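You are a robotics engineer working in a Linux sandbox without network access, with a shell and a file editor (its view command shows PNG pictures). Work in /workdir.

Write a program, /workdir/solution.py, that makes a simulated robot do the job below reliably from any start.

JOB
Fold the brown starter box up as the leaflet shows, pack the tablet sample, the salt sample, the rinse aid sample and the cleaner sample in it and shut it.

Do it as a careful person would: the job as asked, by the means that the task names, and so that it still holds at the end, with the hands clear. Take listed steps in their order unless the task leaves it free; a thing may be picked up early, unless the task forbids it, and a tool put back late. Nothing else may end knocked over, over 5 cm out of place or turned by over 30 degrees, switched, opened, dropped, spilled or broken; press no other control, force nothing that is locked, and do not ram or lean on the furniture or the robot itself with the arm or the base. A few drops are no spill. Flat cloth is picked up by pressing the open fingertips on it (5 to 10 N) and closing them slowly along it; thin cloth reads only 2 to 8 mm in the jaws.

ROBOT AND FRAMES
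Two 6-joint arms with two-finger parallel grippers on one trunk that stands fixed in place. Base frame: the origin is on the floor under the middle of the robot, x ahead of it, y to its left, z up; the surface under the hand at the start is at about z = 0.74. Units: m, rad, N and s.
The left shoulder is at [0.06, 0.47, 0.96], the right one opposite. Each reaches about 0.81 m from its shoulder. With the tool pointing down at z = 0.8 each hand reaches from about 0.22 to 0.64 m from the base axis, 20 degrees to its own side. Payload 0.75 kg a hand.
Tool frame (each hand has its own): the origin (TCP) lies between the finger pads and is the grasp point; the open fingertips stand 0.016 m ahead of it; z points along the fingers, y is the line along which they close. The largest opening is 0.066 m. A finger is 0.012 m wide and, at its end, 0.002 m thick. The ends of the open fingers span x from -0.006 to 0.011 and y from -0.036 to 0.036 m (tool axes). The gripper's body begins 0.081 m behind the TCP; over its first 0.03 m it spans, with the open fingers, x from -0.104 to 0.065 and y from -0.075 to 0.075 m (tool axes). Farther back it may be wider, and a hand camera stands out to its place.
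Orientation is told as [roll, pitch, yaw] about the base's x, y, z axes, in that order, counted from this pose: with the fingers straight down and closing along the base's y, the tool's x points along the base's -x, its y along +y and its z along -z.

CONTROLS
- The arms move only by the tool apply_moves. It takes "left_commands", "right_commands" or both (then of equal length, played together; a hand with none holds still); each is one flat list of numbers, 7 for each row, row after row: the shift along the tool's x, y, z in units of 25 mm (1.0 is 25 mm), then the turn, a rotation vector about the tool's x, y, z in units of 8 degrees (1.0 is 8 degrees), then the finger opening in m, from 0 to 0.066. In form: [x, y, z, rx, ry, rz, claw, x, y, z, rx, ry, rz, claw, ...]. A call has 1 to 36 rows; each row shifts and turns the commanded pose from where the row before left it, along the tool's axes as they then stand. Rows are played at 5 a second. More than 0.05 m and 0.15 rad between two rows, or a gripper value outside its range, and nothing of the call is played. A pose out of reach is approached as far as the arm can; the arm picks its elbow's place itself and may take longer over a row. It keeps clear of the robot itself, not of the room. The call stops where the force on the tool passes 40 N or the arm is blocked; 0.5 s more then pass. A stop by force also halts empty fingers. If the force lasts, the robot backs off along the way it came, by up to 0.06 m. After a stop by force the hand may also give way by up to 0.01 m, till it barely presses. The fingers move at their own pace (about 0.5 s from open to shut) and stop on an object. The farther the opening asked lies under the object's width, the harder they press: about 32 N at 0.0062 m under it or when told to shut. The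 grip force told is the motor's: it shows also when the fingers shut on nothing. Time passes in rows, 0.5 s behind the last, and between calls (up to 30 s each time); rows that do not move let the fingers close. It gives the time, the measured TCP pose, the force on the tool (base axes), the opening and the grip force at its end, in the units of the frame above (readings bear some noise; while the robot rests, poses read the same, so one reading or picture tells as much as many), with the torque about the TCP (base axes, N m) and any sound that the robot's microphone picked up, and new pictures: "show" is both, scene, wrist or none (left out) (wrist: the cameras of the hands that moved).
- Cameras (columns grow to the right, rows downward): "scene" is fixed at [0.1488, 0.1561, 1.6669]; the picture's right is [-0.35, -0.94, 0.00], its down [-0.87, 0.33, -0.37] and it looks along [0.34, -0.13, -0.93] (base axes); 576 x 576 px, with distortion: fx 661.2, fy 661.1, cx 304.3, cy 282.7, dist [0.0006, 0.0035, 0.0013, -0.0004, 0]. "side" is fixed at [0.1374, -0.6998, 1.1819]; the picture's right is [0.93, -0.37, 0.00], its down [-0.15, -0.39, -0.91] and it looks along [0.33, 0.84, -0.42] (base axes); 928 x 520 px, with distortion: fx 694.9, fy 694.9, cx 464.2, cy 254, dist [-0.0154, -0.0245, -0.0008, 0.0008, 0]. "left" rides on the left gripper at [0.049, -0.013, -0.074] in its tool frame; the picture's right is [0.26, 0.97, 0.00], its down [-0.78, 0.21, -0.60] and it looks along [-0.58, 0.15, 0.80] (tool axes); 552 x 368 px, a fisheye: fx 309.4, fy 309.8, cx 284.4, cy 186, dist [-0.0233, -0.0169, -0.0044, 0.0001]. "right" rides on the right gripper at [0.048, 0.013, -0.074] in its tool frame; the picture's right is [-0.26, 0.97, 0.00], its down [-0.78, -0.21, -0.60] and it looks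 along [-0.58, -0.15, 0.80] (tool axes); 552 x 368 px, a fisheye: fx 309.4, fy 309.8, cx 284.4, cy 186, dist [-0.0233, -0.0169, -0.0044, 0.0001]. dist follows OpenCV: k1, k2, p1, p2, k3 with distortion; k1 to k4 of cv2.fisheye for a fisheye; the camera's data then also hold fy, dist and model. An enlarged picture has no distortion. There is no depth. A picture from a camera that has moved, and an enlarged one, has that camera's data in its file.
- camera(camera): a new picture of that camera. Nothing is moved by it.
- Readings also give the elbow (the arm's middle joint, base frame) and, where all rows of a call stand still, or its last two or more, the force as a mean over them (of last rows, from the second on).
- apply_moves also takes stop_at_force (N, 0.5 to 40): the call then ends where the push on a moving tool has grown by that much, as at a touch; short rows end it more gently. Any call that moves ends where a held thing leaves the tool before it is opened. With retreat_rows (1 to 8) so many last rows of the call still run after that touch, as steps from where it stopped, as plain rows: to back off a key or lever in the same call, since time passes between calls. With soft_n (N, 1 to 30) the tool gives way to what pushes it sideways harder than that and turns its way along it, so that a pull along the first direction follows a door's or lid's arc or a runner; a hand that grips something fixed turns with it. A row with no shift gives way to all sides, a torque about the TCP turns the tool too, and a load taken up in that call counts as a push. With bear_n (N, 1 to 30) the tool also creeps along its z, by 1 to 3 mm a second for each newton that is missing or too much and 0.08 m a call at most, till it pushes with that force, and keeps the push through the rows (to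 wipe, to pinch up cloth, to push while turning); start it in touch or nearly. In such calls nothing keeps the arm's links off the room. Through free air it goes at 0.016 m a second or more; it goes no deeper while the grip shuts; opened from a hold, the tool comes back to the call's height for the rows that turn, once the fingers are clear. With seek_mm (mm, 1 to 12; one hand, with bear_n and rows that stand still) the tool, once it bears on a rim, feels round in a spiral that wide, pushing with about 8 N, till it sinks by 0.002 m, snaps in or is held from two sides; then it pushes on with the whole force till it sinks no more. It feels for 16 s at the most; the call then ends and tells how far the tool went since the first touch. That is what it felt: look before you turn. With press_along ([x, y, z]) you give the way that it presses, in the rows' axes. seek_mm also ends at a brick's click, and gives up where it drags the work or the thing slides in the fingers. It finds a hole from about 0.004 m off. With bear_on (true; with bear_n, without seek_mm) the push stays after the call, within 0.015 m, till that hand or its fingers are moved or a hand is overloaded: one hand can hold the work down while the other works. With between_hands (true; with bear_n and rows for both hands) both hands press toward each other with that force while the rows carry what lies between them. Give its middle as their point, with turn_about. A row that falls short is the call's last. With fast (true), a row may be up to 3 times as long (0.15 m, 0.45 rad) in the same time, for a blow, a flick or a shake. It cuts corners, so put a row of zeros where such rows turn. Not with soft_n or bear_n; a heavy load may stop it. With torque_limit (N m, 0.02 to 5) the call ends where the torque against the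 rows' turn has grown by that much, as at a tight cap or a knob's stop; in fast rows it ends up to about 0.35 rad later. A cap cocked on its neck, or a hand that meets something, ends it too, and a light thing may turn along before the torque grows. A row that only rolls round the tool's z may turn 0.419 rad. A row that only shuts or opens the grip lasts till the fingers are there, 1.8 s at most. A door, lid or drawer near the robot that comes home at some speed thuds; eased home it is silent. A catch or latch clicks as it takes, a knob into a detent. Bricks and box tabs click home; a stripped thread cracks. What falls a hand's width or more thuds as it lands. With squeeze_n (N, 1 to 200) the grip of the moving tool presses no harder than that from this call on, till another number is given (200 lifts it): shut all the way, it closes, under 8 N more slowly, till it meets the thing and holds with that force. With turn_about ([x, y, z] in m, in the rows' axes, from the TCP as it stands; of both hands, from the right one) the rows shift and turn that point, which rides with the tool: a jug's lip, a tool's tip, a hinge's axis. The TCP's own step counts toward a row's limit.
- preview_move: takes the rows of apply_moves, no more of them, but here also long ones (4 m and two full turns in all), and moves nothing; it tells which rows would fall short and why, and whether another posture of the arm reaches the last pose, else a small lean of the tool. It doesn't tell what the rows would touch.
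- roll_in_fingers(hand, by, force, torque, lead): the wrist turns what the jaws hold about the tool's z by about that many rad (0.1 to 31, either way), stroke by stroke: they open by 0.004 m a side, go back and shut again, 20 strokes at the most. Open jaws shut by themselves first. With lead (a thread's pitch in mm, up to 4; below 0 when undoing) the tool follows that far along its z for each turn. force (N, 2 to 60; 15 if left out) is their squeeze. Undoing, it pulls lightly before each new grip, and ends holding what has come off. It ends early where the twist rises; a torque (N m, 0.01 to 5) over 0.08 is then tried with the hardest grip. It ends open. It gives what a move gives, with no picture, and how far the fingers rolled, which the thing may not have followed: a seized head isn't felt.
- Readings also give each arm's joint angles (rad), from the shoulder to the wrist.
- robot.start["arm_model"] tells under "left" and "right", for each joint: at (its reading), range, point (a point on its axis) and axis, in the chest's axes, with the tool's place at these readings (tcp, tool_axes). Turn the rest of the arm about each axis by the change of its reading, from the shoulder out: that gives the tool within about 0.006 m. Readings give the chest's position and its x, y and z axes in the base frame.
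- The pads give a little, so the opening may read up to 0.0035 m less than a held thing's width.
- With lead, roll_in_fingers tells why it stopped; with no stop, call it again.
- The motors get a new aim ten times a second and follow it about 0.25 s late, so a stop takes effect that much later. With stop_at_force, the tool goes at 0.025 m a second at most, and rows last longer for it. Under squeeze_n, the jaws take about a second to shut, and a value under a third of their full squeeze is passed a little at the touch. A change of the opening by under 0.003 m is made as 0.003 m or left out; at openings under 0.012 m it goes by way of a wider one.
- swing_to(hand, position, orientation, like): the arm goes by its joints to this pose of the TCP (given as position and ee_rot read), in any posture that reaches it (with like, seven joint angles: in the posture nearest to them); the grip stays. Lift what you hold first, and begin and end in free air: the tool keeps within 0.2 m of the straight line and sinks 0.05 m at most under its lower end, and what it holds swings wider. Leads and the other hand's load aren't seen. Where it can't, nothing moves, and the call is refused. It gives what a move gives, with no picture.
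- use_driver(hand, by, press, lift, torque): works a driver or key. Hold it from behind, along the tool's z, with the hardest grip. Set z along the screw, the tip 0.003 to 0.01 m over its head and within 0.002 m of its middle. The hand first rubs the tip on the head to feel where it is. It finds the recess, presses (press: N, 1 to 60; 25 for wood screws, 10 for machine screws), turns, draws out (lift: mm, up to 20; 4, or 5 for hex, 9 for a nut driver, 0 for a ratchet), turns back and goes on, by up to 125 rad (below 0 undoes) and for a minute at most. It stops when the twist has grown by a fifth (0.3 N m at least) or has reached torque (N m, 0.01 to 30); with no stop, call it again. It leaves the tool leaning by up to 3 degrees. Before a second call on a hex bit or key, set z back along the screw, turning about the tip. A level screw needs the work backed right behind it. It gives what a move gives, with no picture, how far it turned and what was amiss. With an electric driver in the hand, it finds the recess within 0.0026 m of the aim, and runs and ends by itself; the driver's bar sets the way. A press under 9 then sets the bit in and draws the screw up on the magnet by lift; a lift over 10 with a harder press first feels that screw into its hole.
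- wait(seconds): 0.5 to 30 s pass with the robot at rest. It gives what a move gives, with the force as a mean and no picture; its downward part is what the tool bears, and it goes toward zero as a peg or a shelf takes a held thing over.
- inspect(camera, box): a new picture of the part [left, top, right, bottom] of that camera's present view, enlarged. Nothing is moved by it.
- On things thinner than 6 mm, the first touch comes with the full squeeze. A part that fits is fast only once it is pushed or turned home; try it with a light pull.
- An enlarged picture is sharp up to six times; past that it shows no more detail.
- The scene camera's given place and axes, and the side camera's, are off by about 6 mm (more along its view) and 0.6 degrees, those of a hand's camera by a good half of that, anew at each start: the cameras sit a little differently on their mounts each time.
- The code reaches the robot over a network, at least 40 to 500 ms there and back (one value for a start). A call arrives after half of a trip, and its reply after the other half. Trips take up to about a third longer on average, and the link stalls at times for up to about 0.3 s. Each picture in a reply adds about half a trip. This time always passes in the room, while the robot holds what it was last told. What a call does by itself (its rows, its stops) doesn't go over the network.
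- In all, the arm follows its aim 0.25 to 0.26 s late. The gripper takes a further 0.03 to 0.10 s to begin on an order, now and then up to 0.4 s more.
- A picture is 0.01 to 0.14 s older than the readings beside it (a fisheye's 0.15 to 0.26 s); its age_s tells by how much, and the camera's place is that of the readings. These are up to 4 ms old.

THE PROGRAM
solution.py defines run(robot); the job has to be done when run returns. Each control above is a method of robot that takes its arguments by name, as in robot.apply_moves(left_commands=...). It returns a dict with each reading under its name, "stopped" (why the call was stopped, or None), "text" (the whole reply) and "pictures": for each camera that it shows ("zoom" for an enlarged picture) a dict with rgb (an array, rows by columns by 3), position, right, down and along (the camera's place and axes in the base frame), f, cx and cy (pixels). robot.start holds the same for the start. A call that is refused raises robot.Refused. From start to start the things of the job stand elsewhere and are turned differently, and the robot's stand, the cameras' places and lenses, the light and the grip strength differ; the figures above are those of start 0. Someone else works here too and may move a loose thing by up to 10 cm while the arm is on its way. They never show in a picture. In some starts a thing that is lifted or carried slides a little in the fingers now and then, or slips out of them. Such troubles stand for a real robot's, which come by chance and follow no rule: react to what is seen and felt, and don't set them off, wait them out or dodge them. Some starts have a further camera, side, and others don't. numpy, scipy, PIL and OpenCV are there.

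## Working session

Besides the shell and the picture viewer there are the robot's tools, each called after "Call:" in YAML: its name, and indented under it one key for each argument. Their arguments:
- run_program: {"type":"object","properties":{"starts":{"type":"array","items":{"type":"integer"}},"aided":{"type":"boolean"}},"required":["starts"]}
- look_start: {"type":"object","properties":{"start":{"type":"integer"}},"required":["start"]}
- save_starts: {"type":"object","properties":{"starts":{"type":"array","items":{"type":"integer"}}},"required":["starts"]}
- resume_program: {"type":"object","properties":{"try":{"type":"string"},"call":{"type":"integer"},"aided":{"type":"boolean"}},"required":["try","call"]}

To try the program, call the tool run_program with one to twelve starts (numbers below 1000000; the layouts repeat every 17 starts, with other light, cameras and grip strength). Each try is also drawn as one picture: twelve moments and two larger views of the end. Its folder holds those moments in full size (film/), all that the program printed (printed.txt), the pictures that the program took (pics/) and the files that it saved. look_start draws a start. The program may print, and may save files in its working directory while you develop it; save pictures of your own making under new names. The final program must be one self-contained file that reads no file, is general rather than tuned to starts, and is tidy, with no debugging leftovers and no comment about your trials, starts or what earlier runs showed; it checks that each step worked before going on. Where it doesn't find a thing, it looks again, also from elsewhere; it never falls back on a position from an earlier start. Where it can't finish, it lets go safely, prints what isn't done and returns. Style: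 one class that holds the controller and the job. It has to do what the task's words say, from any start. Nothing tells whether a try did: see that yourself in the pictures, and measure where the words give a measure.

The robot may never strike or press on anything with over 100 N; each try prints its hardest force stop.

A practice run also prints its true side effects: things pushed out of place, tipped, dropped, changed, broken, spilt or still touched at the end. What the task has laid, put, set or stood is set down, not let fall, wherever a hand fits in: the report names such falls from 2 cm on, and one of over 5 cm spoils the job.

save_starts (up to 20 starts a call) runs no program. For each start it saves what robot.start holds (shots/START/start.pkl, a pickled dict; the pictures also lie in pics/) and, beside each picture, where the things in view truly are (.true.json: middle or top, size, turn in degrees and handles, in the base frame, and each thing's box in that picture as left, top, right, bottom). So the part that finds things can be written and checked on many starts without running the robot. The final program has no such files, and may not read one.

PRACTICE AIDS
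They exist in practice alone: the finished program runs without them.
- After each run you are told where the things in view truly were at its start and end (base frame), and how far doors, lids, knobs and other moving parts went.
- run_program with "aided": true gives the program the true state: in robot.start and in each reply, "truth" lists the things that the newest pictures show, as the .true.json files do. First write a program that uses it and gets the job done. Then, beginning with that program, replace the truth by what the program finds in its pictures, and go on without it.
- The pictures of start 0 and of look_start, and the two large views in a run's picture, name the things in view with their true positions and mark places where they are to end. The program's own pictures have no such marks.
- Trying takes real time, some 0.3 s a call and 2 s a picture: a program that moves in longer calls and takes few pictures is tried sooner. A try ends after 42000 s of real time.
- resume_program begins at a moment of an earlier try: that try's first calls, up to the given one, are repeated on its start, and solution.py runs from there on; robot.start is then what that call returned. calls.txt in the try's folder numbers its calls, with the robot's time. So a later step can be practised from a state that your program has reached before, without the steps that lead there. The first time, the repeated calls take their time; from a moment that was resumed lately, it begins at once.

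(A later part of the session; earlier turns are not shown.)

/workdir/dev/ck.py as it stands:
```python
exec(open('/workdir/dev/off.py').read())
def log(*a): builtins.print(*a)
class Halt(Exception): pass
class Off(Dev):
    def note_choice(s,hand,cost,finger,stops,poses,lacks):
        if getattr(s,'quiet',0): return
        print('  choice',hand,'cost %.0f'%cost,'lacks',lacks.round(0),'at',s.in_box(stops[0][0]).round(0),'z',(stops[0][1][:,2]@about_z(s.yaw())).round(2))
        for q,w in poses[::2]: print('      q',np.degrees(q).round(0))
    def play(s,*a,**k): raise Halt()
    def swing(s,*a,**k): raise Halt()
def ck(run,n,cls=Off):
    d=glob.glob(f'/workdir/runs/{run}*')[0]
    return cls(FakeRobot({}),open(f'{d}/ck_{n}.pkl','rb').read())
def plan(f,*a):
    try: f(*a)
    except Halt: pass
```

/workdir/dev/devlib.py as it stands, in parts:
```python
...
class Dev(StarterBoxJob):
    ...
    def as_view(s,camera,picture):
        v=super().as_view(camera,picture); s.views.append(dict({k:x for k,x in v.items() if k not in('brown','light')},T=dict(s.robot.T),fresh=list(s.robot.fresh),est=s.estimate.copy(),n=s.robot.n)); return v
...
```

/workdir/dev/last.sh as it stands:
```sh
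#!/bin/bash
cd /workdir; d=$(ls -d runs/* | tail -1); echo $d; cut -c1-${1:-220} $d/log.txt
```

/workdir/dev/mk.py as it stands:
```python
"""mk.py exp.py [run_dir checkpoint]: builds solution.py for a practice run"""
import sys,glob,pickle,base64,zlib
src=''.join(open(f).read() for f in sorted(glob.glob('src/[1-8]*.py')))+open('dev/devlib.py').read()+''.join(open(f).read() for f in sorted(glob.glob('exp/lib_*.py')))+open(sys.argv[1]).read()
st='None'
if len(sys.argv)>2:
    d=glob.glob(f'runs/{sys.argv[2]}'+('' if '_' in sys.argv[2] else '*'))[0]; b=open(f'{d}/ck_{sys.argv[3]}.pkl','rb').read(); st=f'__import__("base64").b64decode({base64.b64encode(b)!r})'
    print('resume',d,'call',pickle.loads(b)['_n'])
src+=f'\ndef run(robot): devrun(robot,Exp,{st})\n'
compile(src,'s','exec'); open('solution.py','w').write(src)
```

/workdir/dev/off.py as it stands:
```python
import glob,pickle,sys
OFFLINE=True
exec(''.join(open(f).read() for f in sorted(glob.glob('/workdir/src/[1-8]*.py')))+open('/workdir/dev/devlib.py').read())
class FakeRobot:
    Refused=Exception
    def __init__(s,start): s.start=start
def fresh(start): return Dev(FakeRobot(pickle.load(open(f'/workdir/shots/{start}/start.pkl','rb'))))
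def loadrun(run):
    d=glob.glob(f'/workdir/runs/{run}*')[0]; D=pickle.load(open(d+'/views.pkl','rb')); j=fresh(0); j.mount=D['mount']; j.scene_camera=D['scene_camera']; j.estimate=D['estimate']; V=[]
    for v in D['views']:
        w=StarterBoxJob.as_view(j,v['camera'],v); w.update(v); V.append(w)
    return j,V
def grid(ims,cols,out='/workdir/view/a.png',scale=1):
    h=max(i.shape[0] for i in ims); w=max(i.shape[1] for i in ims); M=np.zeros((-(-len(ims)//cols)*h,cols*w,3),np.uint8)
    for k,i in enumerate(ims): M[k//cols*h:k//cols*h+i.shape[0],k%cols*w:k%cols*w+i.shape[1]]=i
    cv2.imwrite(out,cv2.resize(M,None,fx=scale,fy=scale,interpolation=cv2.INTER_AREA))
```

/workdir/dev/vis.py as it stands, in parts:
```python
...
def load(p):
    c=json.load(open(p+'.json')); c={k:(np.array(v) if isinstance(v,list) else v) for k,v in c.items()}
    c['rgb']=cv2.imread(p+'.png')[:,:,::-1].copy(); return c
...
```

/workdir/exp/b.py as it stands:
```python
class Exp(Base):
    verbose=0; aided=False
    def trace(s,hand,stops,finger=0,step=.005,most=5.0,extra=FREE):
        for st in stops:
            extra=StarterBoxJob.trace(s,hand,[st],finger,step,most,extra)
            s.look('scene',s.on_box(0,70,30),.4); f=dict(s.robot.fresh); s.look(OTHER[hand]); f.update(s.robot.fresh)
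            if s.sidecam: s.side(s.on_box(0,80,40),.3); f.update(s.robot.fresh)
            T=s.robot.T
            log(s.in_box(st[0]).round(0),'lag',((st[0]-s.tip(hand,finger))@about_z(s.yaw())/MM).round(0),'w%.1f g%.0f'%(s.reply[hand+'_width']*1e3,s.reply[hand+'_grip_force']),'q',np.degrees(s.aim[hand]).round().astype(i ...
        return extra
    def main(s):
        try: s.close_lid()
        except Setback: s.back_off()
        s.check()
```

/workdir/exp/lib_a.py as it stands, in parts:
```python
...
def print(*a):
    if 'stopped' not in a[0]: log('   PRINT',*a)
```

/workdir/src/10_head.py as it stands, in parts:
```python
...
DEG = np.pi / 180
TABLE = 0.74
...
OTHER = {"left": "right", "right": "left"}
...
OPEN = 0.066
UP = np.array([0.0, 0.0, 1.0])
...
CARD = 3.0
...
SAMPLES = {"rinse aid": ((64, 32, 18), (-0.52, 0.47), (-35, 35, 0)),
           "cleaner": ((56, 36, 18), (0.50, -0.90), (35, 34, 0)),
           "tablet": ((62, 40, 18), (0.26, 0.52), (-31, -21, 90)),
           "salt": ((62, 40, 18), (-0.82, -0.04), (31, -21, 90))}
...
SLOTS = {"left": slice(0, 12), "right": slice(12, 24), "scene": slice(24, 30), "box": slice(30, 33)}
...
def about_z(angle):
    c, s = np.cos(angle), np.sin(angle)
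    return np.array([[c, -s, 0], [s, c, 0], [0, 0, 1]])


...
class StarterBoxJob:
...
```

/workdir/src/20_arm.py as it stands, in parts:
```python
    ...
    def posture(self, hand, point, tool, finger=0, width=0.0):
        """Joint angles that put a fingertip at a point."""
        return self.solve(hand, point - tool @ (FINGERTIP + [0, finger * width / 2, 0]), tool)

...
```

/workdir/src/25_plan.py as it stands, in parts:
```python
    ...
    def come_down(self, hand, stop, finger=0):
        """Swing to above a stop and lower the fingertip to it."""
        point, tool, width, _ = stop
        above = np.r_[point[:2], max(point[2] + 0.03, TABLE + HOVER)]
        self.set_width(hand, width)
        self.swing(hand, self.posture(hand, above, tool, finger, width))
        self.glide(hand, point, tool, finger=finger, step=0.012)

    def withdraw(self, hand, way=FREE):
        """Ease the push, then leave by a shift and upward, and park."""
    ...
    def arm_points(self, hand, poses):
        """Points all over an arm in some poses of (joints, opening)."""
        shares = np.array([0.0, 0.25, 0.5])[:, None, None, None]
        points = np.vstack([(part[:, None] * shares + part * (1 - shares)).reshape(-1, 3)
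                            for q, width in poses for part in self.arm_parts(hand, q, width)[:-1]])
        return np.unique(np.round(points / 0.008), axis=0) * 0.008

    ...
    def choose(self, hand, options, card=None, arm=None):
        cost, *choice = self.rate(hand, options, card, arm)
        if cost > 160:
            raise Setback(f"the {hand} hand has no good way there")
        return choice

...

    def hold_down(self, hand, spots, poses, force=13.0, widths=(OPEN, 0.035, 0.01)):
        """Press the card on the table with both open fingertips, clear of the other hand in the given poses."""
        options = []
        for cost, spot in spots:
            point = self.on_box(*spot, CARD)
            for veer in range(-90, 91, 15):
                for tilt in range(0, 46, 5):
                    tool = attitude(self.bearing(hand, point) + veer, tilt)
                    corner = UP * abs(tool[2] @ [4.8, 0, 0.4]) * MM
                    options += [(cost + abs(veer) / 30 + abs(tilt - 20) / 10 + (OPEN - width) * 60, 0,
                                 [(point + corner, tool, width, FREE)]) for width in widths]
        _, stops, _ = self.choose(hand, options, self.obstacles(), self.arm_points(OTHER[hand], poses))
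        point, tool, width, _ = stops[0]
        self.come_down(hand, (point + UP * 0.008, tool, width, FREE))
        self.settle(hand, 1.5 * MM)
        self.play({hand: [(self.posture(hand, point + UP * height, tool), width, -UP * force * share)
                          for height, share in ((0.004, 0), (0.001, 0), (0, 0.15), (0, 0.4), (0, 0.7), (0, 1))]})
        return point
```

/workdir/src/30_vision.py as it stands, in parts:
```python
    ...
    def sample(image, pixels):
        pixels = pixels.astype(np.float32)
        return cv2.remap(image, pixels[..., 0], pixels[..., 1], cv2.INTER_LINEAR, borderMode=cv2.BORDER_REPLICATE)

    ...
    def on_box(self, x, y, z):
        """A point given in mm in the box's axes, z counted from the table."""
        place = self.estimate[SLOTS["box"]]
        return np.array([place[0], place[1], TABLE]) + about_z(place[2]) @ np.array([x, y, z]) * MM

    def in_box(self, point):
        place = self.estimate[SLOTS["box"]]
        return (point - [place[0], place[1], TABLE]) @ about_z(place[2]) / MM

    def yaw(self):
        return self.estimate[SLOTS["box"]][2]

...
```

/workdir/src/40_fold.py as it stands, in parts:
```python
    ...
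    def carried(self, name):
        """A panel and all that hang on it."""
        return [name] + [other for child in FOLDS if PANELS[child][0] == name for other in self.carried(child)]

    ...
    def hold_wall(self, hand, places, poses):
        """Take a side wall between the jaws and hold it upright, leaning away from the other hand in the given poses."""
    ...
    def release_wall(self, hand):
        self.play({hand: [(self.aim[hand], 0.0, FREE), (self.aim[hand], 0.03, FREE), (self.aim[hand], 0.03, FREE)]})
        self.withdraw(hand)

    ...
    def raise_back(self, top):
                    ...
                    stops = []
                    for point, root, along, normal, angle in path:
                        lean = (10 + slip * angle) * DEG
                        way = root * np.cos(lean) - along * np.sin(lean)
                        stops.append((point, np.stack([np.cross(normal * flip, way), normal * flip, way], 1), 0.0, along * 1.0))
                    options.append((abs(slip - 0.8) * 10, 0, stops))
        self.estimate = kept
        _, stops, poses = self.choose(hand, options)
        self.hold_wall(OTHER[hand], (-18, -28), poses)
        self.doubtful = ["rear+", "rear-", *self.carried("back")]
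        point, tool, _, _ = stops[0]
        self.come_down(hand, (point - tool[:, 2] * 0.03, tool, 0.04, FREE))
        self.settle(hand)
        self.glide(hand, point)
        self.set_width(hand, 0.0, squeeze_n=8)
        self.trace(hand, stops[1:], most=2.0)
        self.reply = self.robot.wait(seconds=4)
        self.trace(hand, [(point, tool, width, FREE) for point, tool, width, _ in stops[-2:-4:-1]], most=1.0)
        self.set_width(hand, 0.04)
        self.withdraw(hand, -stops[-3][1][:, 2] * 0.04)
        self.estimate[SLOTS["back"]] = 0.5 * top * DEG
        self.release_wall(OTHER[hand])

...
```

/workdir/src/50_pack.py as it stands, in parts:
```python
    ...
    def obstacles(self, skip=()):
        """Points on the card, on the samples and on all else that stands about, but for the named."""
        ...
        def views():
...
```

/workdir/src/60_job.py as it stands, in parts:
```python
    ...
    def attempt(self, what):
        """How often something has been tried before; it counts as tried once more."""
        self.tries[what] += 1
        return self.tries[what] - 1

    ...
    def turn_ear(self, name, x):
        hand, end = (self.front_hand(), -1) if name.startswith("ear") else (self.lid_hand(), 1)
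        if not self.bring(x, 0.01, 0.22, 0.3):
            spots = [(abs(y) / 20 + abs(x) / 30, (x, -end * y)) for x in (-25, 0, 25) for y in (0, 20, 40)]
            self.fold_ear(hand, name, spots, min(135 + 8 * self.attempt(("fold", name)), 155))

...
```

```bash
cd /workdir && dev/last.sh 240
```

```text
runs/107_start4
[ 86. 165.  36.] lag [ 1. -2.  2.] w2.4 g9 q [ 53  30 101   9  46 -42] {'back': 4, 'lid': 1, 'rear+': 76, 'rear-': 76, 'side-': 92} box [-1.  0.  6.] 180.0 3
[ 86. 156.  53.] lag [-2. -3.  3.] w2.4 g9 q [ 55  31  96   5  54 -37] {'back': 9, 'lid': 6, 'rear+': 76, 'rear-': 77, 'side-': 91} box [-0. -2.  9.] 179.0 4
[ 86. 144.  68.] lag [-2. -4.  2.] w2.6 g10 q [ 57  33  89   2  62 -32] {'back': 14, 'lid': 11, 'rear+': 77, 'rear-': 78, 'side-': 90} box [ 1. -4. 10.] 178.0 5
[ 86. 130.  81.] lag [-3. -3.  1.] w2.6 g10 q [ 59  36  81  -1  70 -28] {'back': 20, 'lid': 15, 'rear+': 78, 'rear-': 79, 'side-': 89} box [ 1. -9. 11.] 177.0 6
[ 86. 113.  90.] lag [-1. -1.  0.] w2.9 g8 q [ 61  40  71  -3  79 -25] {'back': 23, 'lid': 27, 'rear+': 79, 'rear-': 80, 'side-': 89} box [  1. -11.  12.] 176.0 6
[86. 95. 96.] lag [-0. -2.  1.] w3.1 g10 q [ 62  46  60  -5  88 -23] {'lid': 36, 'rear+': 80, 'rear-': 81, 'side-': 89, 'flap': 66} box [  1. -12.  12.] 175.0 7
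[86. 77. 99.] lag [-2.  1. -2.] w2.9 g9 q [ 64  54  44  -6  98 -22] {'lid': 25, 'rear+': 85, 'rear-': 86, 'side+': 88, 'side-': 89} box [  1. -12.   8.] 175.0 4
[86. 95. 96.] lag [-2.  0.  3.] w2.6 g8 q [ 62  46  60  -5  88 -23] {'lid': 20, 'rear+': 84, 'rear-': 87, 'side-': 91, 'flap': 66} box [ -1. -10.   6.] 176.0 3
[ 86. 113.  90.] lag [-1.  2.  2.] w2.6 g8 q [ 61  40  71  -3  79 -25] {'lid': 15, 'rear+': 83, 'rear-': 88, 'side-': 92, 'flap': 66} box [-2. -9.  6.] 177.0 3
34 c1080 t1644 raise_back |  => back18 lid12 wing+89 rear-81 @392,64,177 d[2, 9, -3]
```

```bash
cd /workdir && python3 - <<'E'
s=open('/workdir/src/25_plan.py').read()
s=s.replace('''    def hold_down(self, hand, spots, poses, force=13.0, widths=(OPEN, 0.035, 0.01)):
        """Press the card on the table with both open fingertips, clear of the other hand in the given poses."""''','''    def hold_down(self, hand, spots, poses, force=13.0, widths=(OPEN, 0.035, 0.01), height=CARD):
        """Press the box on the table with both fingertips, clear of the other hand in the given poses."""''')
s=s.replace("point = self.on_box(*spot, CARD)\n","point = self.on_box(*spot, height)\n")
s=s.replace('''        _, stops, _ = self.choose(hand, options, self.obstacles(), self.arm_points(OTHER[hand], poses))
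        point, tool, width, _ = stops[0]
        self.come_down(hand, (point + UP * 0.008''','''        card = self.obstacles(SAMPLES if height > CARD else ())
        _, stops, _ = self.choose(hand, options, card, self.arm_points(OTHER[hand], poses))
        point, tool, width, _ = stops[0]
        self.come_down(hand, (point + UP * 0.008''')
s=s.replace('''        self.play({hand: [(self.posture(hand, point + UP * height, tool), width, -UP * force * share)
                          for height, share in''','''        self.play({hand: [(self.posture(hand, point + UP * above, tool), width, -UP * force * share)
                          for above, share in''')
open('/workdir/src/25_plan.py','w').write(s)
s=open('/workdir/src/40_fold.py').read()
s=s.replace('''        self.hold_wall(OTHER[hand], (-18, -28), poses)
''','''        # The full tray is held down by a light press on a sample.
        wanted = np.array([0.35 * self.in_box(stops[0][0])[0], -15])
        spot, size = min(((self.in_box(np.r_[place[:2], TABLE])[:2], size) for place, size in self.samples.values()),
                         key=lambda sample: np.linalg.norm(sample[0] - wanted) + 3 * sample[1][2])
        self.hold_down(OTHER[hand], [(0, spot)], poses, 8, (0.018,), CARD + size[2])
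''').replace('''        self.estimate[SLOTS["back"]] = 0.5 * top * DEG
        self.release_wall(OTHER[hand])''','''        self.estimate[SLOTS["back"]] = 0.5 * top * DEG
        self.withdraw(OTHER[hand])''')
open('/workdir/src/40_fold.py','w').write(s)
s=open('/workdir/src/60_job.py').read()
s=s.replace('min(135 + 8 * self.attempt(("fold", name)), 155)','min(140 + 5 * end + 8 * self.attempt(("fold", name)), 155)')
open('/workdir/src/60_job.py','w').write(s)
E
sed -i "s/verbose=0; aided=False/verbose=1; aided=False/" exp/b.py; python3 dev/mk.py exp/b.py 104_start4 34
```

```text
resume runs/104_start4 call 1012
```

Call:
resume_program:
  try: "104_start4"
  call: 1012
  aided: true

```text
start 4: the program ran to its end; ended at 1644 s after 68 calls; force stops 0; side effects: none; picture: runs/108_start4/film.png
truly, at the start (base frame, m): brown starter box middle [0.368, -0.049, 0.741], turned 151.0 degrees; tablet sample middle [0.554, 0.244, 0.749], turned 157.0 degrees; brown starter box inside top [0.367, -0.05, 0.743], turned 151.0 degrees; salt sample middle [0.619, 0.115, 0.749], turned 91.0 degrees; rinse aid sample middle [0.547, -0.094, 0.749], turned 59.0 degrees; cleaner sample middle [0.665, -0.121, 0.749], turned 89.0 degrees; brown starter box right front ear middle [0.315, 0.091, 0.741], turned to -0.0 degrees (shut 90.0, open 0.0); brown starter box inner wall middle [0.438, 0.079, 0.741], turned to 0.0 degrees (shut 90.0, open 0.0); brown starter box wall top middle [0.426, 0.057, 0.741], turned to 0.0 degrees (shut 90.0, open 0.0); brass hose adapter middle [0.358, 0.312, 0.759], turned -90.0 degrees; brown starter box front wall middle [0.413, 0.034, 0.741], turned to -0.0 degrees (shut 90.0, open 0.0); blue coil middle [0.446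, 0.329, 0.755], turned -83.0 degrees; brown starter box back wall middle [0.322, -0.131, 0.741], turned to -0.0 degrees (shut 90.0, open 0.0); brown starter box right side middle [0.268, 0.006, 0.741], turned to 0.0 degrees (shut 90.0, open 0.0); yellow strainer middle [0.348, 0.375, 0.75], turned -90.0 degrees; brown starter box lid middle [0.28, -0.209, 0.741], turned to 0.0 degrees (shut 90.0, open 0.0)
truly, at the end (base frame, m): brown starter box middle [0.388, 0.061, 0.741], turned -179.0 degrees; tablet sample middle [0.418, 0.085, 0.752], turned 90.0 degrees; brown starter box inside top [0.388, 0.06, 0.743], turned -179.0 degrees; salt sample middle [0.357, 0.086, 0.752], turned 90.0 degrees; rinse aid sample middle [0.421, 0.025, 0.752], turned 1.0 degrees; cleaner sample middle [0.351, 0.029, 0.752], turned 0.0 degrees; green flow restrictor middle [0.353, 0.43, 0.746], turned -90.0 degrees; yellow strainer middle [0.348, 0.375, 0.75], turned -90.0 degrees; brass hose adapter middle [0.358, 0.312, 0.759], turned -90.0 degrees; bamboo tray middle [0.423, -0.463, 0.751], turned -90.0 degrees; orange coil middle [0.446, 0.411, 0.755], turned -95.0 degrees; blue coil middle [0.446, 0.329, 0.755], turned -83.0 degrees; inlet valve body middle [0.452, 0.54, 0.765], turned -90.0 degrees; brown starter box lid flap middle [0.391, -0.158, 0.851], turned to 66.1 degrees (shut 90.0, open 0.0); black yoke middle [0.533, 0.37, 0.75], turned -86.0 degrees; steel plunger middle [0.433, 0.688, 0.765], turned -90.0 degrees
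truly, parts that move: brown starter box right front ear turns from 90 (shut) to 0 (open) degrees: -0 at the start, -0 to 89.6 on the way, 89.6 at the end; brown starter box inner wall turns from 90 (shut) to 0 (open) degrees: 0 at the start, 0 to 98.3 on the way, 88.2 at the end; brown starter box wall top turns from 90 (shut) to 0 (open) degrees: 0 at the start, 0 to 95.1 on the way, 90.9 at the end; brown starter box front wall turns from 90 (shut) to 0 (open) degrees: -0 at the start, -0 to 89.4 on the way, 89.3 at the end; brown starter box back wall turns from 90 (shut) to 0 (open) degrees: -0 at the start, -0 to 20.5 on the way, 20.4 at the end; brown starter box right side turns from 90 (shut) to 0 (open) degrees: 0 at the start, 0 to 90.4 on the way, 89.2 at the end; brown starter box lid turns from 90 (shut) to 0 (open) degrees: 0 at the start, -1.7 to 41.8 on the way, 14.6 at the end; brown starter box lid flap turns from 90 (shut) to 0 (open) degrees: 66.1 at the start, 66.1 to 66.1 on the way, 66.1 at the end
```

```bash
cd /workdir && dev/last.sh 240
```

```text
runs/108_start4
  choice right cost 0 lacks [0. 0. 0. 0.] at [ 86. 170.  17.] z [ 0.07 -0.17 -0.98] q [ 51.  31. 106.  15.  39. -50.]
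  choice left cost 58 lacks [ 0.  0. 13. 11.] at [ 32. -24.  25.] z [ 0.56  0.43 -0.71] q [-36.  52.  74. -44.  75. 127.]
[ 86. 165.  36.] lag [ 1. -2.  2.] w2.4 g10 q [ 53  30 101   9  46 -42] {'back': 5, 'lid': -2, 'rear+': 76, 'side+': 90} box [0. 0. 5.] -180.0 3
[ 86. 156.  53.] lag [ 1. -4.  3.] w2.4 g10 q [ 55  31  96   5  54 -37] {'back': 12, 'lid': 3, 'rear+': 76, 'side+': 90} box [-0. -1.  5.] -180.0 3
[ 86. 144.  68.] lag [ 2. -5.  3.] w2.6 g10 q [ 57  33  89   2  62 -32] {'back': 14, 'lid': 14, 'rear+': 77, 'side+': 90} box [-0. -1.  6.] -180.0 4
[ 86. 130.  81.] lag [ 2. -4.  2.] w2.6 g7 q [ 59  36  81  -1  70 -28] {'lid': 25, 'rear+': 78, 'side+': 89, 'flap': 66} box [-1. -1.  7.] -180.0 4
[ 86. 113.  90.] lag [ 2. -5.  3.] w2.6 g9 q [ 61  40  71  -3  79 -25] {'lid': 35, 'rear+': 80, 'side+': 89, 'flap': 66} box [-1. -1.  7.] -180.0 5
[86. 95. 96.] lag [ 3. -6.  3.] w2.6 g8 q [ 62  46  60  -5  88 -23] {'lid': 41, 'rear+': 82, 'side+': 89, 'flap': 66} box [-1. -1.  7.] -180.0 5
[86. 77. 99.] lag [ 3. -2. -3.] w2.6 g8 q [ 64  54  44  -6  98 -22] {'lid': 28, 'rear+': 86, 'side+': 89, 'flap': 66} box [-1. -1.  6.] -180.0 4
[86. 95. 96.] lag [2. 0. 0.] w2.6 g8 q [ 62  46  60  -5  88 -23] {'lid': 29, 'rear+': 85, 'side+': 89, 'flap': 66} box [-1. -2.  5.] 180.0 3
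[ 86. 113.  90.] lag [ 2. -0. -0.] w2.6 g8 q [ 61  40  71  -3  79 -25] {'lid': 24, 'rear+': 84, 'side+': 89, 'flap': 66} box [-1. -2.  4.] 180.0 2
34 c1080 t1644 raise_back | l58[0, 0, 13, 11] => top91 inner88 back20 lid15 rear+80 rear-80 @389,61,-179 d[-1, 6, 1]
```

```bash
cd /workdir && python3 - <<'E'
s=open('/workdir/src/40_fold.py').read()
a=s.index("        # The full tray is held down by a light"); b=s.index('        self.doubtful = ["rear+", "rear-", *self.carried("back")]\n        point, tool, _, _ = stops[0]')
s=s[:a]+'''        # The full tray is held down by a light press on a sample, as near to where it is lifted as there is room.
        height, lifted = min(size[2] for _, size in self.samples.values()), self.in_box(stops[-1][0])
        spots = [self.in_box(np.r_[place[:2], TABLE])[:2] for place, size in self.samples.values() if size[2] == height]
        spots = [((lifted[1] - y) / 8 + abs(lifted[0] - x) / 20, (x, y)) for x, y in spots]
        self.estimate[SLOTS["back"]], self.estimate[SLOTS["lid"]] = top * DEG, 0.3 * top * DEG
        try:
            self.hold_down(OTHER[hand], spots, poses, 8, (0.015,), CARD + height)
        finally:
            self.estimate = kept
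'''+s[b:]
open('/workdir/src/40_fold.py','w').write(s)
E
cat > /tmp/p.py <<'E'
exec(open('/workdir/dev/ck.py').read())
for r,n in (('104_start4',34),('104_start9',34),('104_start12',32),('104_start15',34),('094_start0',30),('094_start16',33)):
    j=ck(r,n); print(r); 
    j.note_choice=lambda hand,cost,finger,stops,poses,lacks:print('  ',hand,'cost %.0f'%cost,lacks.round(0),j.in_box(stops[0][0]).round(0),(stops[0][1][:,2]@about_z(j.yaw())).round(2))
    plan(j.raise_back,70)
E
python3 /tmp/p.py
```

```text
104_start4
   right cost 0 [0. 0. 0. 0.] [ 86. 170.  17.] [ 0.07 -0.17 -0.98]
   left cost 26 [0. 0. 0. 0.] [-30. -22.  21.] [ 0.  0. -1.]
104_start9
   left cost 0 [0. 0. 0. 0.] [-86. 170.  17.] [-0.07 -0.17 -0.98]
   right cost 25 [0. 0. 0. 0.] [35. -9. 24.] [-0.34  0.46 -0.82]
104_start12
   right cost 0 [0. 0. 0. 0.] [ 87. 170.  17.] [ 0.03 -0.17 -0.98]
   left cost 22 [0. 0. 0. 0.] [-29. -21.  23.] [-0.07  0.33 -0.94]
104_start15
   right cost 2 [0. 0. 0. 0.] [ 86. 170.  17.] [ 0.09 -0.17 -0.98]
   left cost 22 [0. 0. 0. 0.] [-28. -24.  23.] [-0.1   0.33 -0.94]
094_start0
   right cost 0 [0. 0. 0. 0.] [ 86. 170.  17.] [ 0.04 -0.17 -0.98]
   left cost 25 [0. 0. 0. 0.] [-30. -21.  21.] [ 0.  0. -1.]
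094_start16
   left cost 0 [0. 0. 0. 0.] [-86. 170.  17.] [-0.04 -0.17 -0.98]
   right cost 25 [0. 0. 0. 0.] [ 28. -25.  21.] [ 0.  0. -1.]
```

```bash
cd /workdir && python3 - <<'E'
s=open('/workdir/src/40_fold.py').read()
s=s.replace('''        spots = [self.in_box(np.r_[place[:2], TABLE])[:2] for place, size in self.samples.values() if size[2] == height]
''','''        spots = [self.in_box(np.r_[place[:2], TABLE] + about_z(place[2])[:, 0] * shift)[:2]
                 for place, size in self.samples.values() for shift in (-0.014, 0, 0.014) if size[2] == height]
''').replace("spots, poses, 8, (0.015,), CARD + height)","spots, poses, 10, (0.012,), CARD + height)")
open('/workdir/src/40_fold.py','w').write(s)
E
python3 dev/mk.py exp/b.py 104_start4 34
```

```text
resume runs/104_start4 call 1012
```

Call:
resume_program:
  try: "104_start4"
  call: 1012
  aided: true

```text
start 4: the program ran to its end; ended at 1645 s after 66 calls; force stops 0; side effects: none; picture: runs/109_start4/film.png
truly, at the start (base frame, m): brown starter box middle [0.368, -0.049, 0.741], turned 151.0 degrees; tablet sample middle [0.554, 0.244, 0.749], turned 157.0 degrees; brown starter box inside top [0.367, -0.05, 0.743], turned 151.0 degrees; salt sample middle [0.619, 0.115, 0.749], turned 91.0 degrees; rinse aid sample middle [0.547, -0.094, 0.749], turned 59.0 degrees; cleaner sample middle [0.665, -0.121, 0.749], turned 89.0 degrees; brown starter box right front ear middle [0.315, 0.091, 0.741], turned to -0.0 degrees (shut 90.0, open 0.0); brown starter box inner wall middle [0.438, 0.079, 0.741], turned to 0.0 degrees (shut 90.0, open 0.0); brown starter box wall top middle [0.426, 0.057, 0.741], turned to 0.0 degrees (shut 90.0, open 0.0); brass hose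 adapter middle [0.358, 0.312, 0.759], turned -90.0 degrees; brown starter box front wall middle [0.413, 0.034, 0.741], turned to -0.0 degrees (shut 90.0, open 0.0); blue coil middle [0.446, 0.329, 0.755], turned -83.0 degrees; brown starter box back wall middle [0.322, -0.131, 0.741], turned to -0.0 degrees (shut 90.0, open 0.0); brown starter box right side middle [0.268, 0.006, 0.741], turned to 0.0 degrees (shut 90.0, open 0.0); yellow strainer middle [0.348, 0.375, 0.75], turned -90.0 degrees; brown starter box lid middle [0.28, -0.209, 0.741], turned to 0.0 degrees (shut 90.0, open 0.0)
truly, at the end (base frame, m): brown starter box middle [0.39, 0.055, 0.741], turned 180.0 degrees; tablet sample middle [0.423, 0.079, 0.752], turned 90.0 degrees; brown starter box inside top [0.39, 0.053, 0.743], turned 180.0 degrees; salt sample middle [0.359, 0.08, 0.752], turned 90.0 degrees; rinse aid sample middle [0.423, 0.018, 0.752], turned 0.0 degrees; cleaner sample middle [0.353, 0.023, 0.752], turned -1.0 degrees; green flow restrictor middle [0.353, 0.43, 0.746], turned -90.0 degrees; yellow strainer middle [0.348, 0.375, 0.75], turned -90.0 degrees; brass hose adapter middle [0.358, 0.312, 0.759], turned -90.0 degrees; bamboo tray middle [0.423, -0.463, 0.751], turned -90.0 degrees; orange coil middle [0.446, 0.411, 0.755], turned -95.0 degrees; blue coil middle [0.446, 0.329, 0.755], turned -83.0 degrees; inlet valve body middle [0.452, 0.54, 0.765], turned -90.0 degrees; brown starter box lid flap middle [0.389, -0.162, 0.856], turned to 66.1 degrees (shut 90.0, open 0.0); black yoke middle [0.533, 0.37, 0.75], turned -86.0 degrees; steel plunger middle [0.433, 0.688, 0.765], turned -90.0 degrees
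truly, parts that move: brown starter box right front ear turns from 90 (shut) to 0 (open) degrees: -0 at the start, -0 to 90 on the way, 89.9 at the end; brown starter box inner wall turns from 90 (shut) to 0 (open) degrees: 0 at the start, 0 to 98.3 on the way, 98.3 at the end; brown starter box wall top turns from 90 (shut) to 0 (open) degrees: 0 at the start, 0 to 80.6 on the way, 80.6 at the end; brown starter box front wall turns from 90 (shut) to 0 (open) degrees: -0 at the start, -0 to 89.4 on the way, 89.4 at the end; brown starter box back wall turns from 90 (shut) to 0 (open) degrees: -0 at the start, -0 to 69.9 on the way, 29.8 at the end; brown starter box right side turns from 90 (shut) to 0 (open) degrees: 0 at the start, 0 to 90.4 on the way, 88.6 at the end; brown starter box lid turns from 90 (shut) to 0 (open) degrees: 0 at the start, -1 to 18.9 on the way, 4.3 at the end; brown starter box lid flap turns from 90 (shut) to 0 (open) degrees: 66.1 at the start, 66.1 to 66.1 on the way, 66.1 at the end
```

```bash
cd /workdir && dev/last.sh 240 | sed 's/q \[[^]]*\]//'
```

```text
runs/109_start4
  choice right cost 0 lacks [0. 0. 0. 0.] at [ 86. 170.  17.] z [ 0.07 -0.17 -0.98] 
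  choice left cost 25 lacks [0. 0. 0. 0.] at [-30.  -8.  24.] z [ 0.43  0.38 -0.82] 
[ 86. 165.  36.] lag [ 1. -0.  2.] w2.6 g10  {'lid': -1, 'rear+': 76, 'rear-': 76, 'side-': 90} box [0. 0. 1.] -180.0 0
[ 86. 156.  53.] lag [ 2. -2.  2.] w2.6 g10  {'lid': 3, 'rear+': 77, 'rear-': 77, 'side-': 89} box [-1.  1.  2.] -180.0 0
[ 86. 144.  68.] lag [ 3. -5.  3.] w2.6 g10  {'lid': 10, 'rear+': 78, 'rear-': 78, 'side-': 88} box [-1.  1.  3.] -179.0 1
[ 86. 130.  81.] lag [ 3. -7.  4.] w2.6 g10  {'lid': 18, 'rear+': 80, 'rear-': 80, 'side-': 88} box [-1.  1.  3.] -180.0 1
[ 86. 113.  90.] lag [ 2. -3.  1.] w2.4 g9  {'back': 48, 'lid': 7, 'rear+': 85, 'rear-': 85, 'side-': 88} box [-1.  0.  1.] -180.0 0
[86. 95. 96.] lag [ 2. -3. -0.] w2.6 g9  {'back': 59, 'lid': 7, 'rear+': 87, 'rear-': 87, 'side-': 88} box [-1.  0.  1.] -180.0 0
[86. 77. 99.] lag [ 2. -1. -1.] w2.4 g9  {'back': 70, 'lid': 7, 'rear+': 88, 'rear-': 88, 'side-': 88} box [-1.  0.  1.] 180.0 0
[86. 95. 96.] lag [ 2. -0.  0.] w2.6 g10  {'back': 57, 'lid': 11, 'rear+': 86, 'rear-': 86, 'side-': 89} box [-1.  0.  1.] 180.0 0
[ 86. 113.  90.] lag [ 1. -1.  0.] w2.6 g9  {'back': 47, 'lid': 10, 'rear+': 85, 'rear-': 85, 'side-': 89} box [-1.  0.  1.] 180.0 0
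34 c1078 t1645 raise_back | l25 => back30 lid4 rear+82 rear-82  
```

```bash
cd /workdir && cat > dev/fb.py <<'E'
exec(open('/workdir/dev/off.py').read())
import functools
@functools.lru_cache(2)
def raw(run): return pickle.load(open(glob.glob(f'/workdir/runs/{run}*')[0]+'/views.pkl','rb'))
J=fresh(0)
def case(run,k):
    D=raw(run); c=D['checks'][k]; j=J; j.mount=D['mount']; j.scene_camera=D['scene_camera']; j.estimate=c['before'].copy(); j.samples=dict(c.get('samples',{})); V=[]
    for i in c['views']:
        v=D['views'][i]; w=StarterBoxJob.as_view(j,v['camera'],v); w.update(v); V.append(w)
    return j,V,c
E
cat > /tmp/v.py <<'E'
exec(open('/workdir/dev/fb.py').read())
ims=[]
for run,k in (('104_start9',3),('104_start9',13),('104_start12',16)):
    j,V,c=case(run,k); print(c['op'],c['names'],[v['rgb'].shape for v in V])
    for v in V:
        im=v['rgb'][:,:,::-1]
        ims.append(im[104:472,12:564] if v['camera']=='scene' else im)
grid(ims,3)
E
python3 /tmp/v.py; du -sh runs; df -h /workdir | tail -1; free -g | head -2
```

```text
pry ['side+', 'ear+', 'rear+', 'side-', 'ear-', 'rear-'] [(576, 576, 3), (368, 552, 3), (368, 552, 3)]
fold_ear ear- ['side-', 'ear-', 'rear-'] [(576, 576, 3), (368, 552, 3), (368, 552, 3)]
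fold_over front ['front', 'top', 'inner'] [(576, 576, 3), (368, 552, 3), (368, 552, 3)]
7.3G	runs
/dev/vda        252G  8.8G   73G  11% /
               total        used        free      shared  buff/cache   available
Mem:               3           0           3           0           0           3
```

View /workdir/view/a.png

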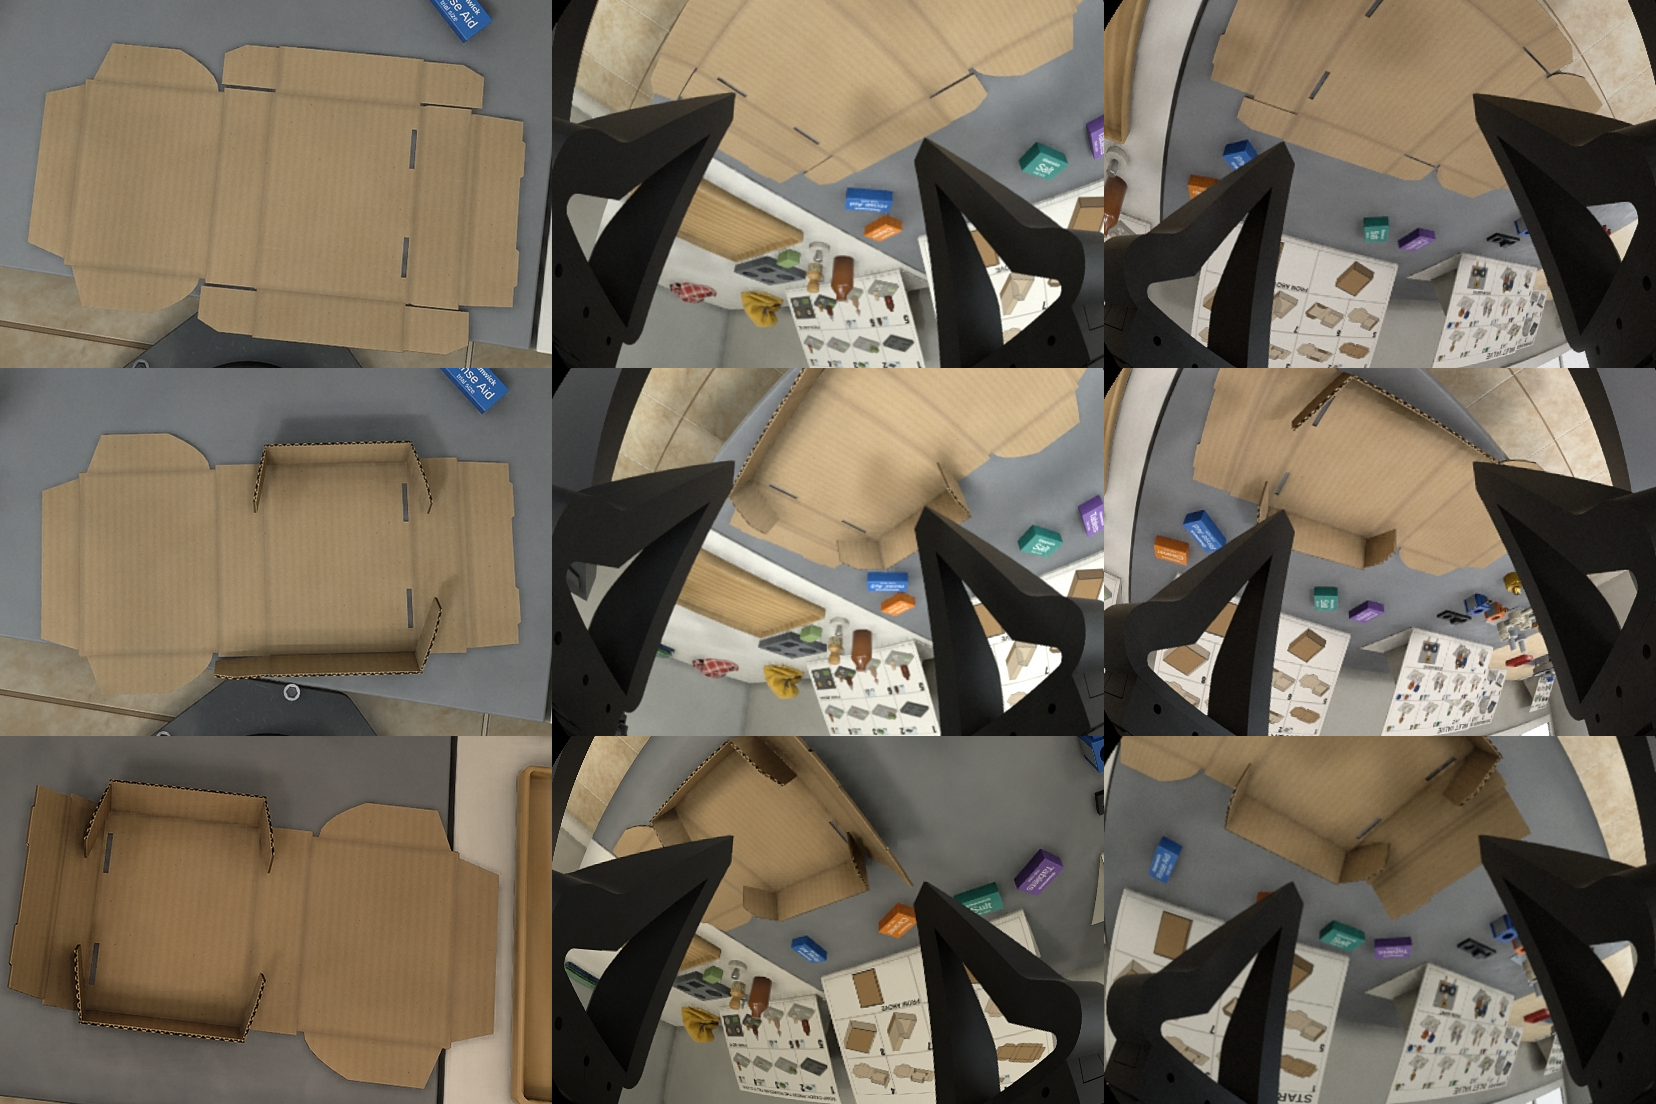

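```bash
cd /workdir; wc -l src/*; cat dev/fb.py; cat dev/off.py; cat dev/mk.py; cat exp/lib_a.py; cat exp/all.py
```

```text
  175 src/10_head.py
  202 src/20_arm.py
  149 src/25_plan.py
  347 src/30_vision.py
   96 src/35_things.py
  441 src/40_fold.py
  156 src/50_pack.py
  169 src/60_job.py
 1735 total
exec(open('/workdir/dev/off.py').read())
import functools
@functools.lru_cache(2)
def raw(run): return pickle.load(open(glob.glob(f'/workdir/runs/{run}*')[0]+'/views.pkl','rb'))
J=fresh(0)
def case(run,k):
    D=raw(run); c=D['checks'][k]; j=J; j.mount=D['mount']; j.scene_camera=D['scene_camera']; j.estimate=c['before'].copy(); j.samples=dict(c.get('samples',{})); V=[]
    for i in c['views']:
        v=D['views'][i]; w=StarterBoxJob.as_view(j,v['camera'],v); w.update(v); V.append(w)
    return j,V,c
import glob,pickle,sys
OFFLINE=True
exec(''.join(open(f).read() for f in sorted(glob.glob('/workdir/src/[1-8]*.py')))+open('/workdir/dev/devlib.py').read())
class FakeRobot:
    Refused=Exception
    def __init__(s,start): s.start=start
def fresh(start): return Dev(FakeRobot(pickle.load(open(f'/workdir/shots/{start}/start.pkl','rb'))))
def loadrun(run):
    d=glob.glob(f'/workdir/runs/{run}*')[0]; D=pickle.load(open(d+'/views.pkl','rb')); j=fresh(0); j.mount=D['mount']; j.scene_camera=D['scene_camera']; j.estimate=D['estimate']; V=[]
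    for v in D['views']:
        w=StarterBoxJob.as_view(j,v['camera'],v); w.update(v); V.append(w)
    return j,V
def grid(ims,cols,out='/workdir/view/a.png',scale=1):
    h=max(i.shape[0] for i in ims); w=max(i.shape[1] for i in ims); M=np.zeros((-(-len(ims)//cols)*h,cols*w,3),np.uint8)
    for k,i in enumerate(ims): M[k//cols*h:k//cols*h+i.shape[0],k%cols*w:k%cols*w+i.shape[1]]=i
    cv2.imwrite(out,cv2.resize(M,None,fx=scale,fy=scale,interpolation=cv2.INTER_AREA))
"""mk.py exp.py [run_dir checkpoint]: builds solution.py for a practice run"""
import sys,glob,pickle,base64,zlib
src=''.join(open(f).read() for f in sorted(glob.glob('src/[1-8]*.py')))+open('dev/devlib.py').read()+''.join(open(f).read() for f in sorted(glob.glob('exp/lib_*.py')))+open(sys.argv[1]).read()
st='None'
if len(sys.argv)>2:
    d=glob.glob(f'runs/{sys.argv[2]}'+('' if '_' in sys.argv[2] else '*'))[0]; b=open(f'{d}/ck_{sys.argv[3]}.pkl','rb').read(); st=f'__import__("base64").b64decode({base64.b64encode(b)!r})'
    print('resume',d,'call',pickle.loads(b)['_n'])
src+=f'\ndef run(robot): devrun(robot,Exp,{st})\n'
compile(src,'s','exec'); open('solution.py','w').write(src)
class Base(Dev):
    verbose=0; only=None; cracks=False; aided=True
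    def __init__(s,*a): super().__init__(*a); s.sidecam=getattr(s,'sidecam',None); s.notes=[]; s.checks=[]; s.ops=getattr(s,'ops',0)
    def note_choice(s,hand,cost,finger,stops,poses,lacks):
        if s.verbose: log('  choice',hand,'cost %.0f'%cost,'lacks',lacks.round(0),'at',s.in_box(stops[0][0]).round(0),'z',(stops[0][1][:,2]@about_z(s.yaw())).round(2),'q',np.degrees(poses[0][0]).round(0))
        if (cost>15 or lacks.sum()>4) and cost<90: s.notes.append('%s%.0f%s'%(hand[0],cost,lacks.round().astype(int).tolist() if lacks.sum()>1 else ''))
    def peek(s,P=None,size=.2):
        s.look('scene',s.on_box(0,0,0) if P is None else P,size); f=s.robot.fresh
        return {k:round(x['now']) for k,x in f.items() if 'now' in x and abs(x['now'])>1.5 and (s.only is None or k in s.only)}
    def trace(s,hand,stops,finger=0,step=.005,most=5.0,extra=FREE):
        for st in stops:
            extra=super().trace(hand,[st],finger,step,most,extra)
            if s.verbose>2: s.side(st[0],.2)
            if s.verbose: log('    ',s.in_box(st[0]).round(0),'lag',((st[0]-s.tip(hand,finger))@about_z(s.yaw())/MM).round(0),'x',(extra@about_z(s.yaw())).round(1),'w%.0f'%(s.reply[hand+'_width']*1e3),'F',np.round(s.reply[hand+'_contact_force']).astype(int),'q',np.degrees(s.aim[hand]).round().astype(int),s.peek(st[0]) if s.verbose>1 else '')
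        if s.aided and s.doubtful: s.notes.append('held '+' '.join('%s%d'%kv for kv in s.peek(stops[-1][0]).items() if kv[0] in s.doubtful))
        return extra
    def note_step(s):
        if s.aided: s.notes.append('top '+' '.join('%s%d'%kv for kv in s.peek(None,.5).items() if abs(kv[1]-s.angle(kv[0]))>2.5))
    def note_clamp(s,h,t): s.notes.append('%d:%.0f'%(t,s.reply[h+'_width']*1e3))
    def note_seen(s,n,q,p): s.notes.append('seen %.2f %s'%(q,None if p is None else ((p-s.samples[n][0])*[1e3,1e3,57]).round().astype(int).tolist()))
    def fit_box(s,views,names):
        before=s.estimate.copy(); s.robot.look_near(s); s.adopt()
        s.checks.append(dict(views=[i for i,v in enumerate(s.views) if any(v['rgb'] is w['rgb'] for w in views)],names=list(names),before=before,truth=s.estimate.copy(),fresh=set(s.robot.recent),op=s.op,samples=dict(s.samples)))
        s.robot.recent=set(); b=s.estimate[SLOTS['box']]; d=(b-before[SLOTS['box']]); d[2]=wrap(d[2])
        log('%2d c%d t%.0f %s'%(s.ops,s.robot.n,s.reply['time'],s.op),'|',' '.join(s.notes),'=>',' '.join('%s%.0f'%(k,s.angle(k)) for k in FOLDS if abs(s.estimate-s.last)[SLOTS[k]]>2*DEG),'@%.0f,%.0f,%.0f'%(b[0]*1e3,b[1]*1e3,b[2]/DEG) if s.op=='drag' or np.abs(d*[1e3,1e3,100]).max()>2.5 else '','d%s'%(d*[1e3,1e3,57]).round().astype(int).tolist() if np.abs(d*[1e3,1e3,100]).max()>2.5 else '')
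        s.notes=[]; s.op=''
    def check(s):
        s.robot.recent=set(); super().check(); s.last=s.estimate.copy(); s.checkpoint(str(s.ops)); s.ops+=1
    def calibrate(s):
        super().calibrate(); s.last=s.estimate.copy(); s.op='cal'; s.check()
    def back_off(s): s.notes.append('BACKOFF'); super().back_off()
def _tag(name):
    def f(s,*a,**k):
        s.op=' '.join([name]+[str(x) for x in a if isinstance(x,str) and x not in HANDS]); return getattr(StarterBoxJob,name)(s,*a,**k)
    setattr(Base,name,f)
for _n in('drag','pry','tilt_box','fold_over','fold_ear','roll_front','pack','pull_sample','raise_back','shut_lid'): _tag(_n)
def print(*a):
    if 'stopped' not in a[0]: log('   PRINT',*a)
class Exp(Base):
    def main(s):
        if not s.ops: s.calibrate(); s.survey_table()
        if s.angle('wing+')<12 and s.angle('wing-')<12: s.fold_tray()
        if s.angle('back')<10: s.fold_lid(); s.fill()
        s.shut(); log('DONE')
```

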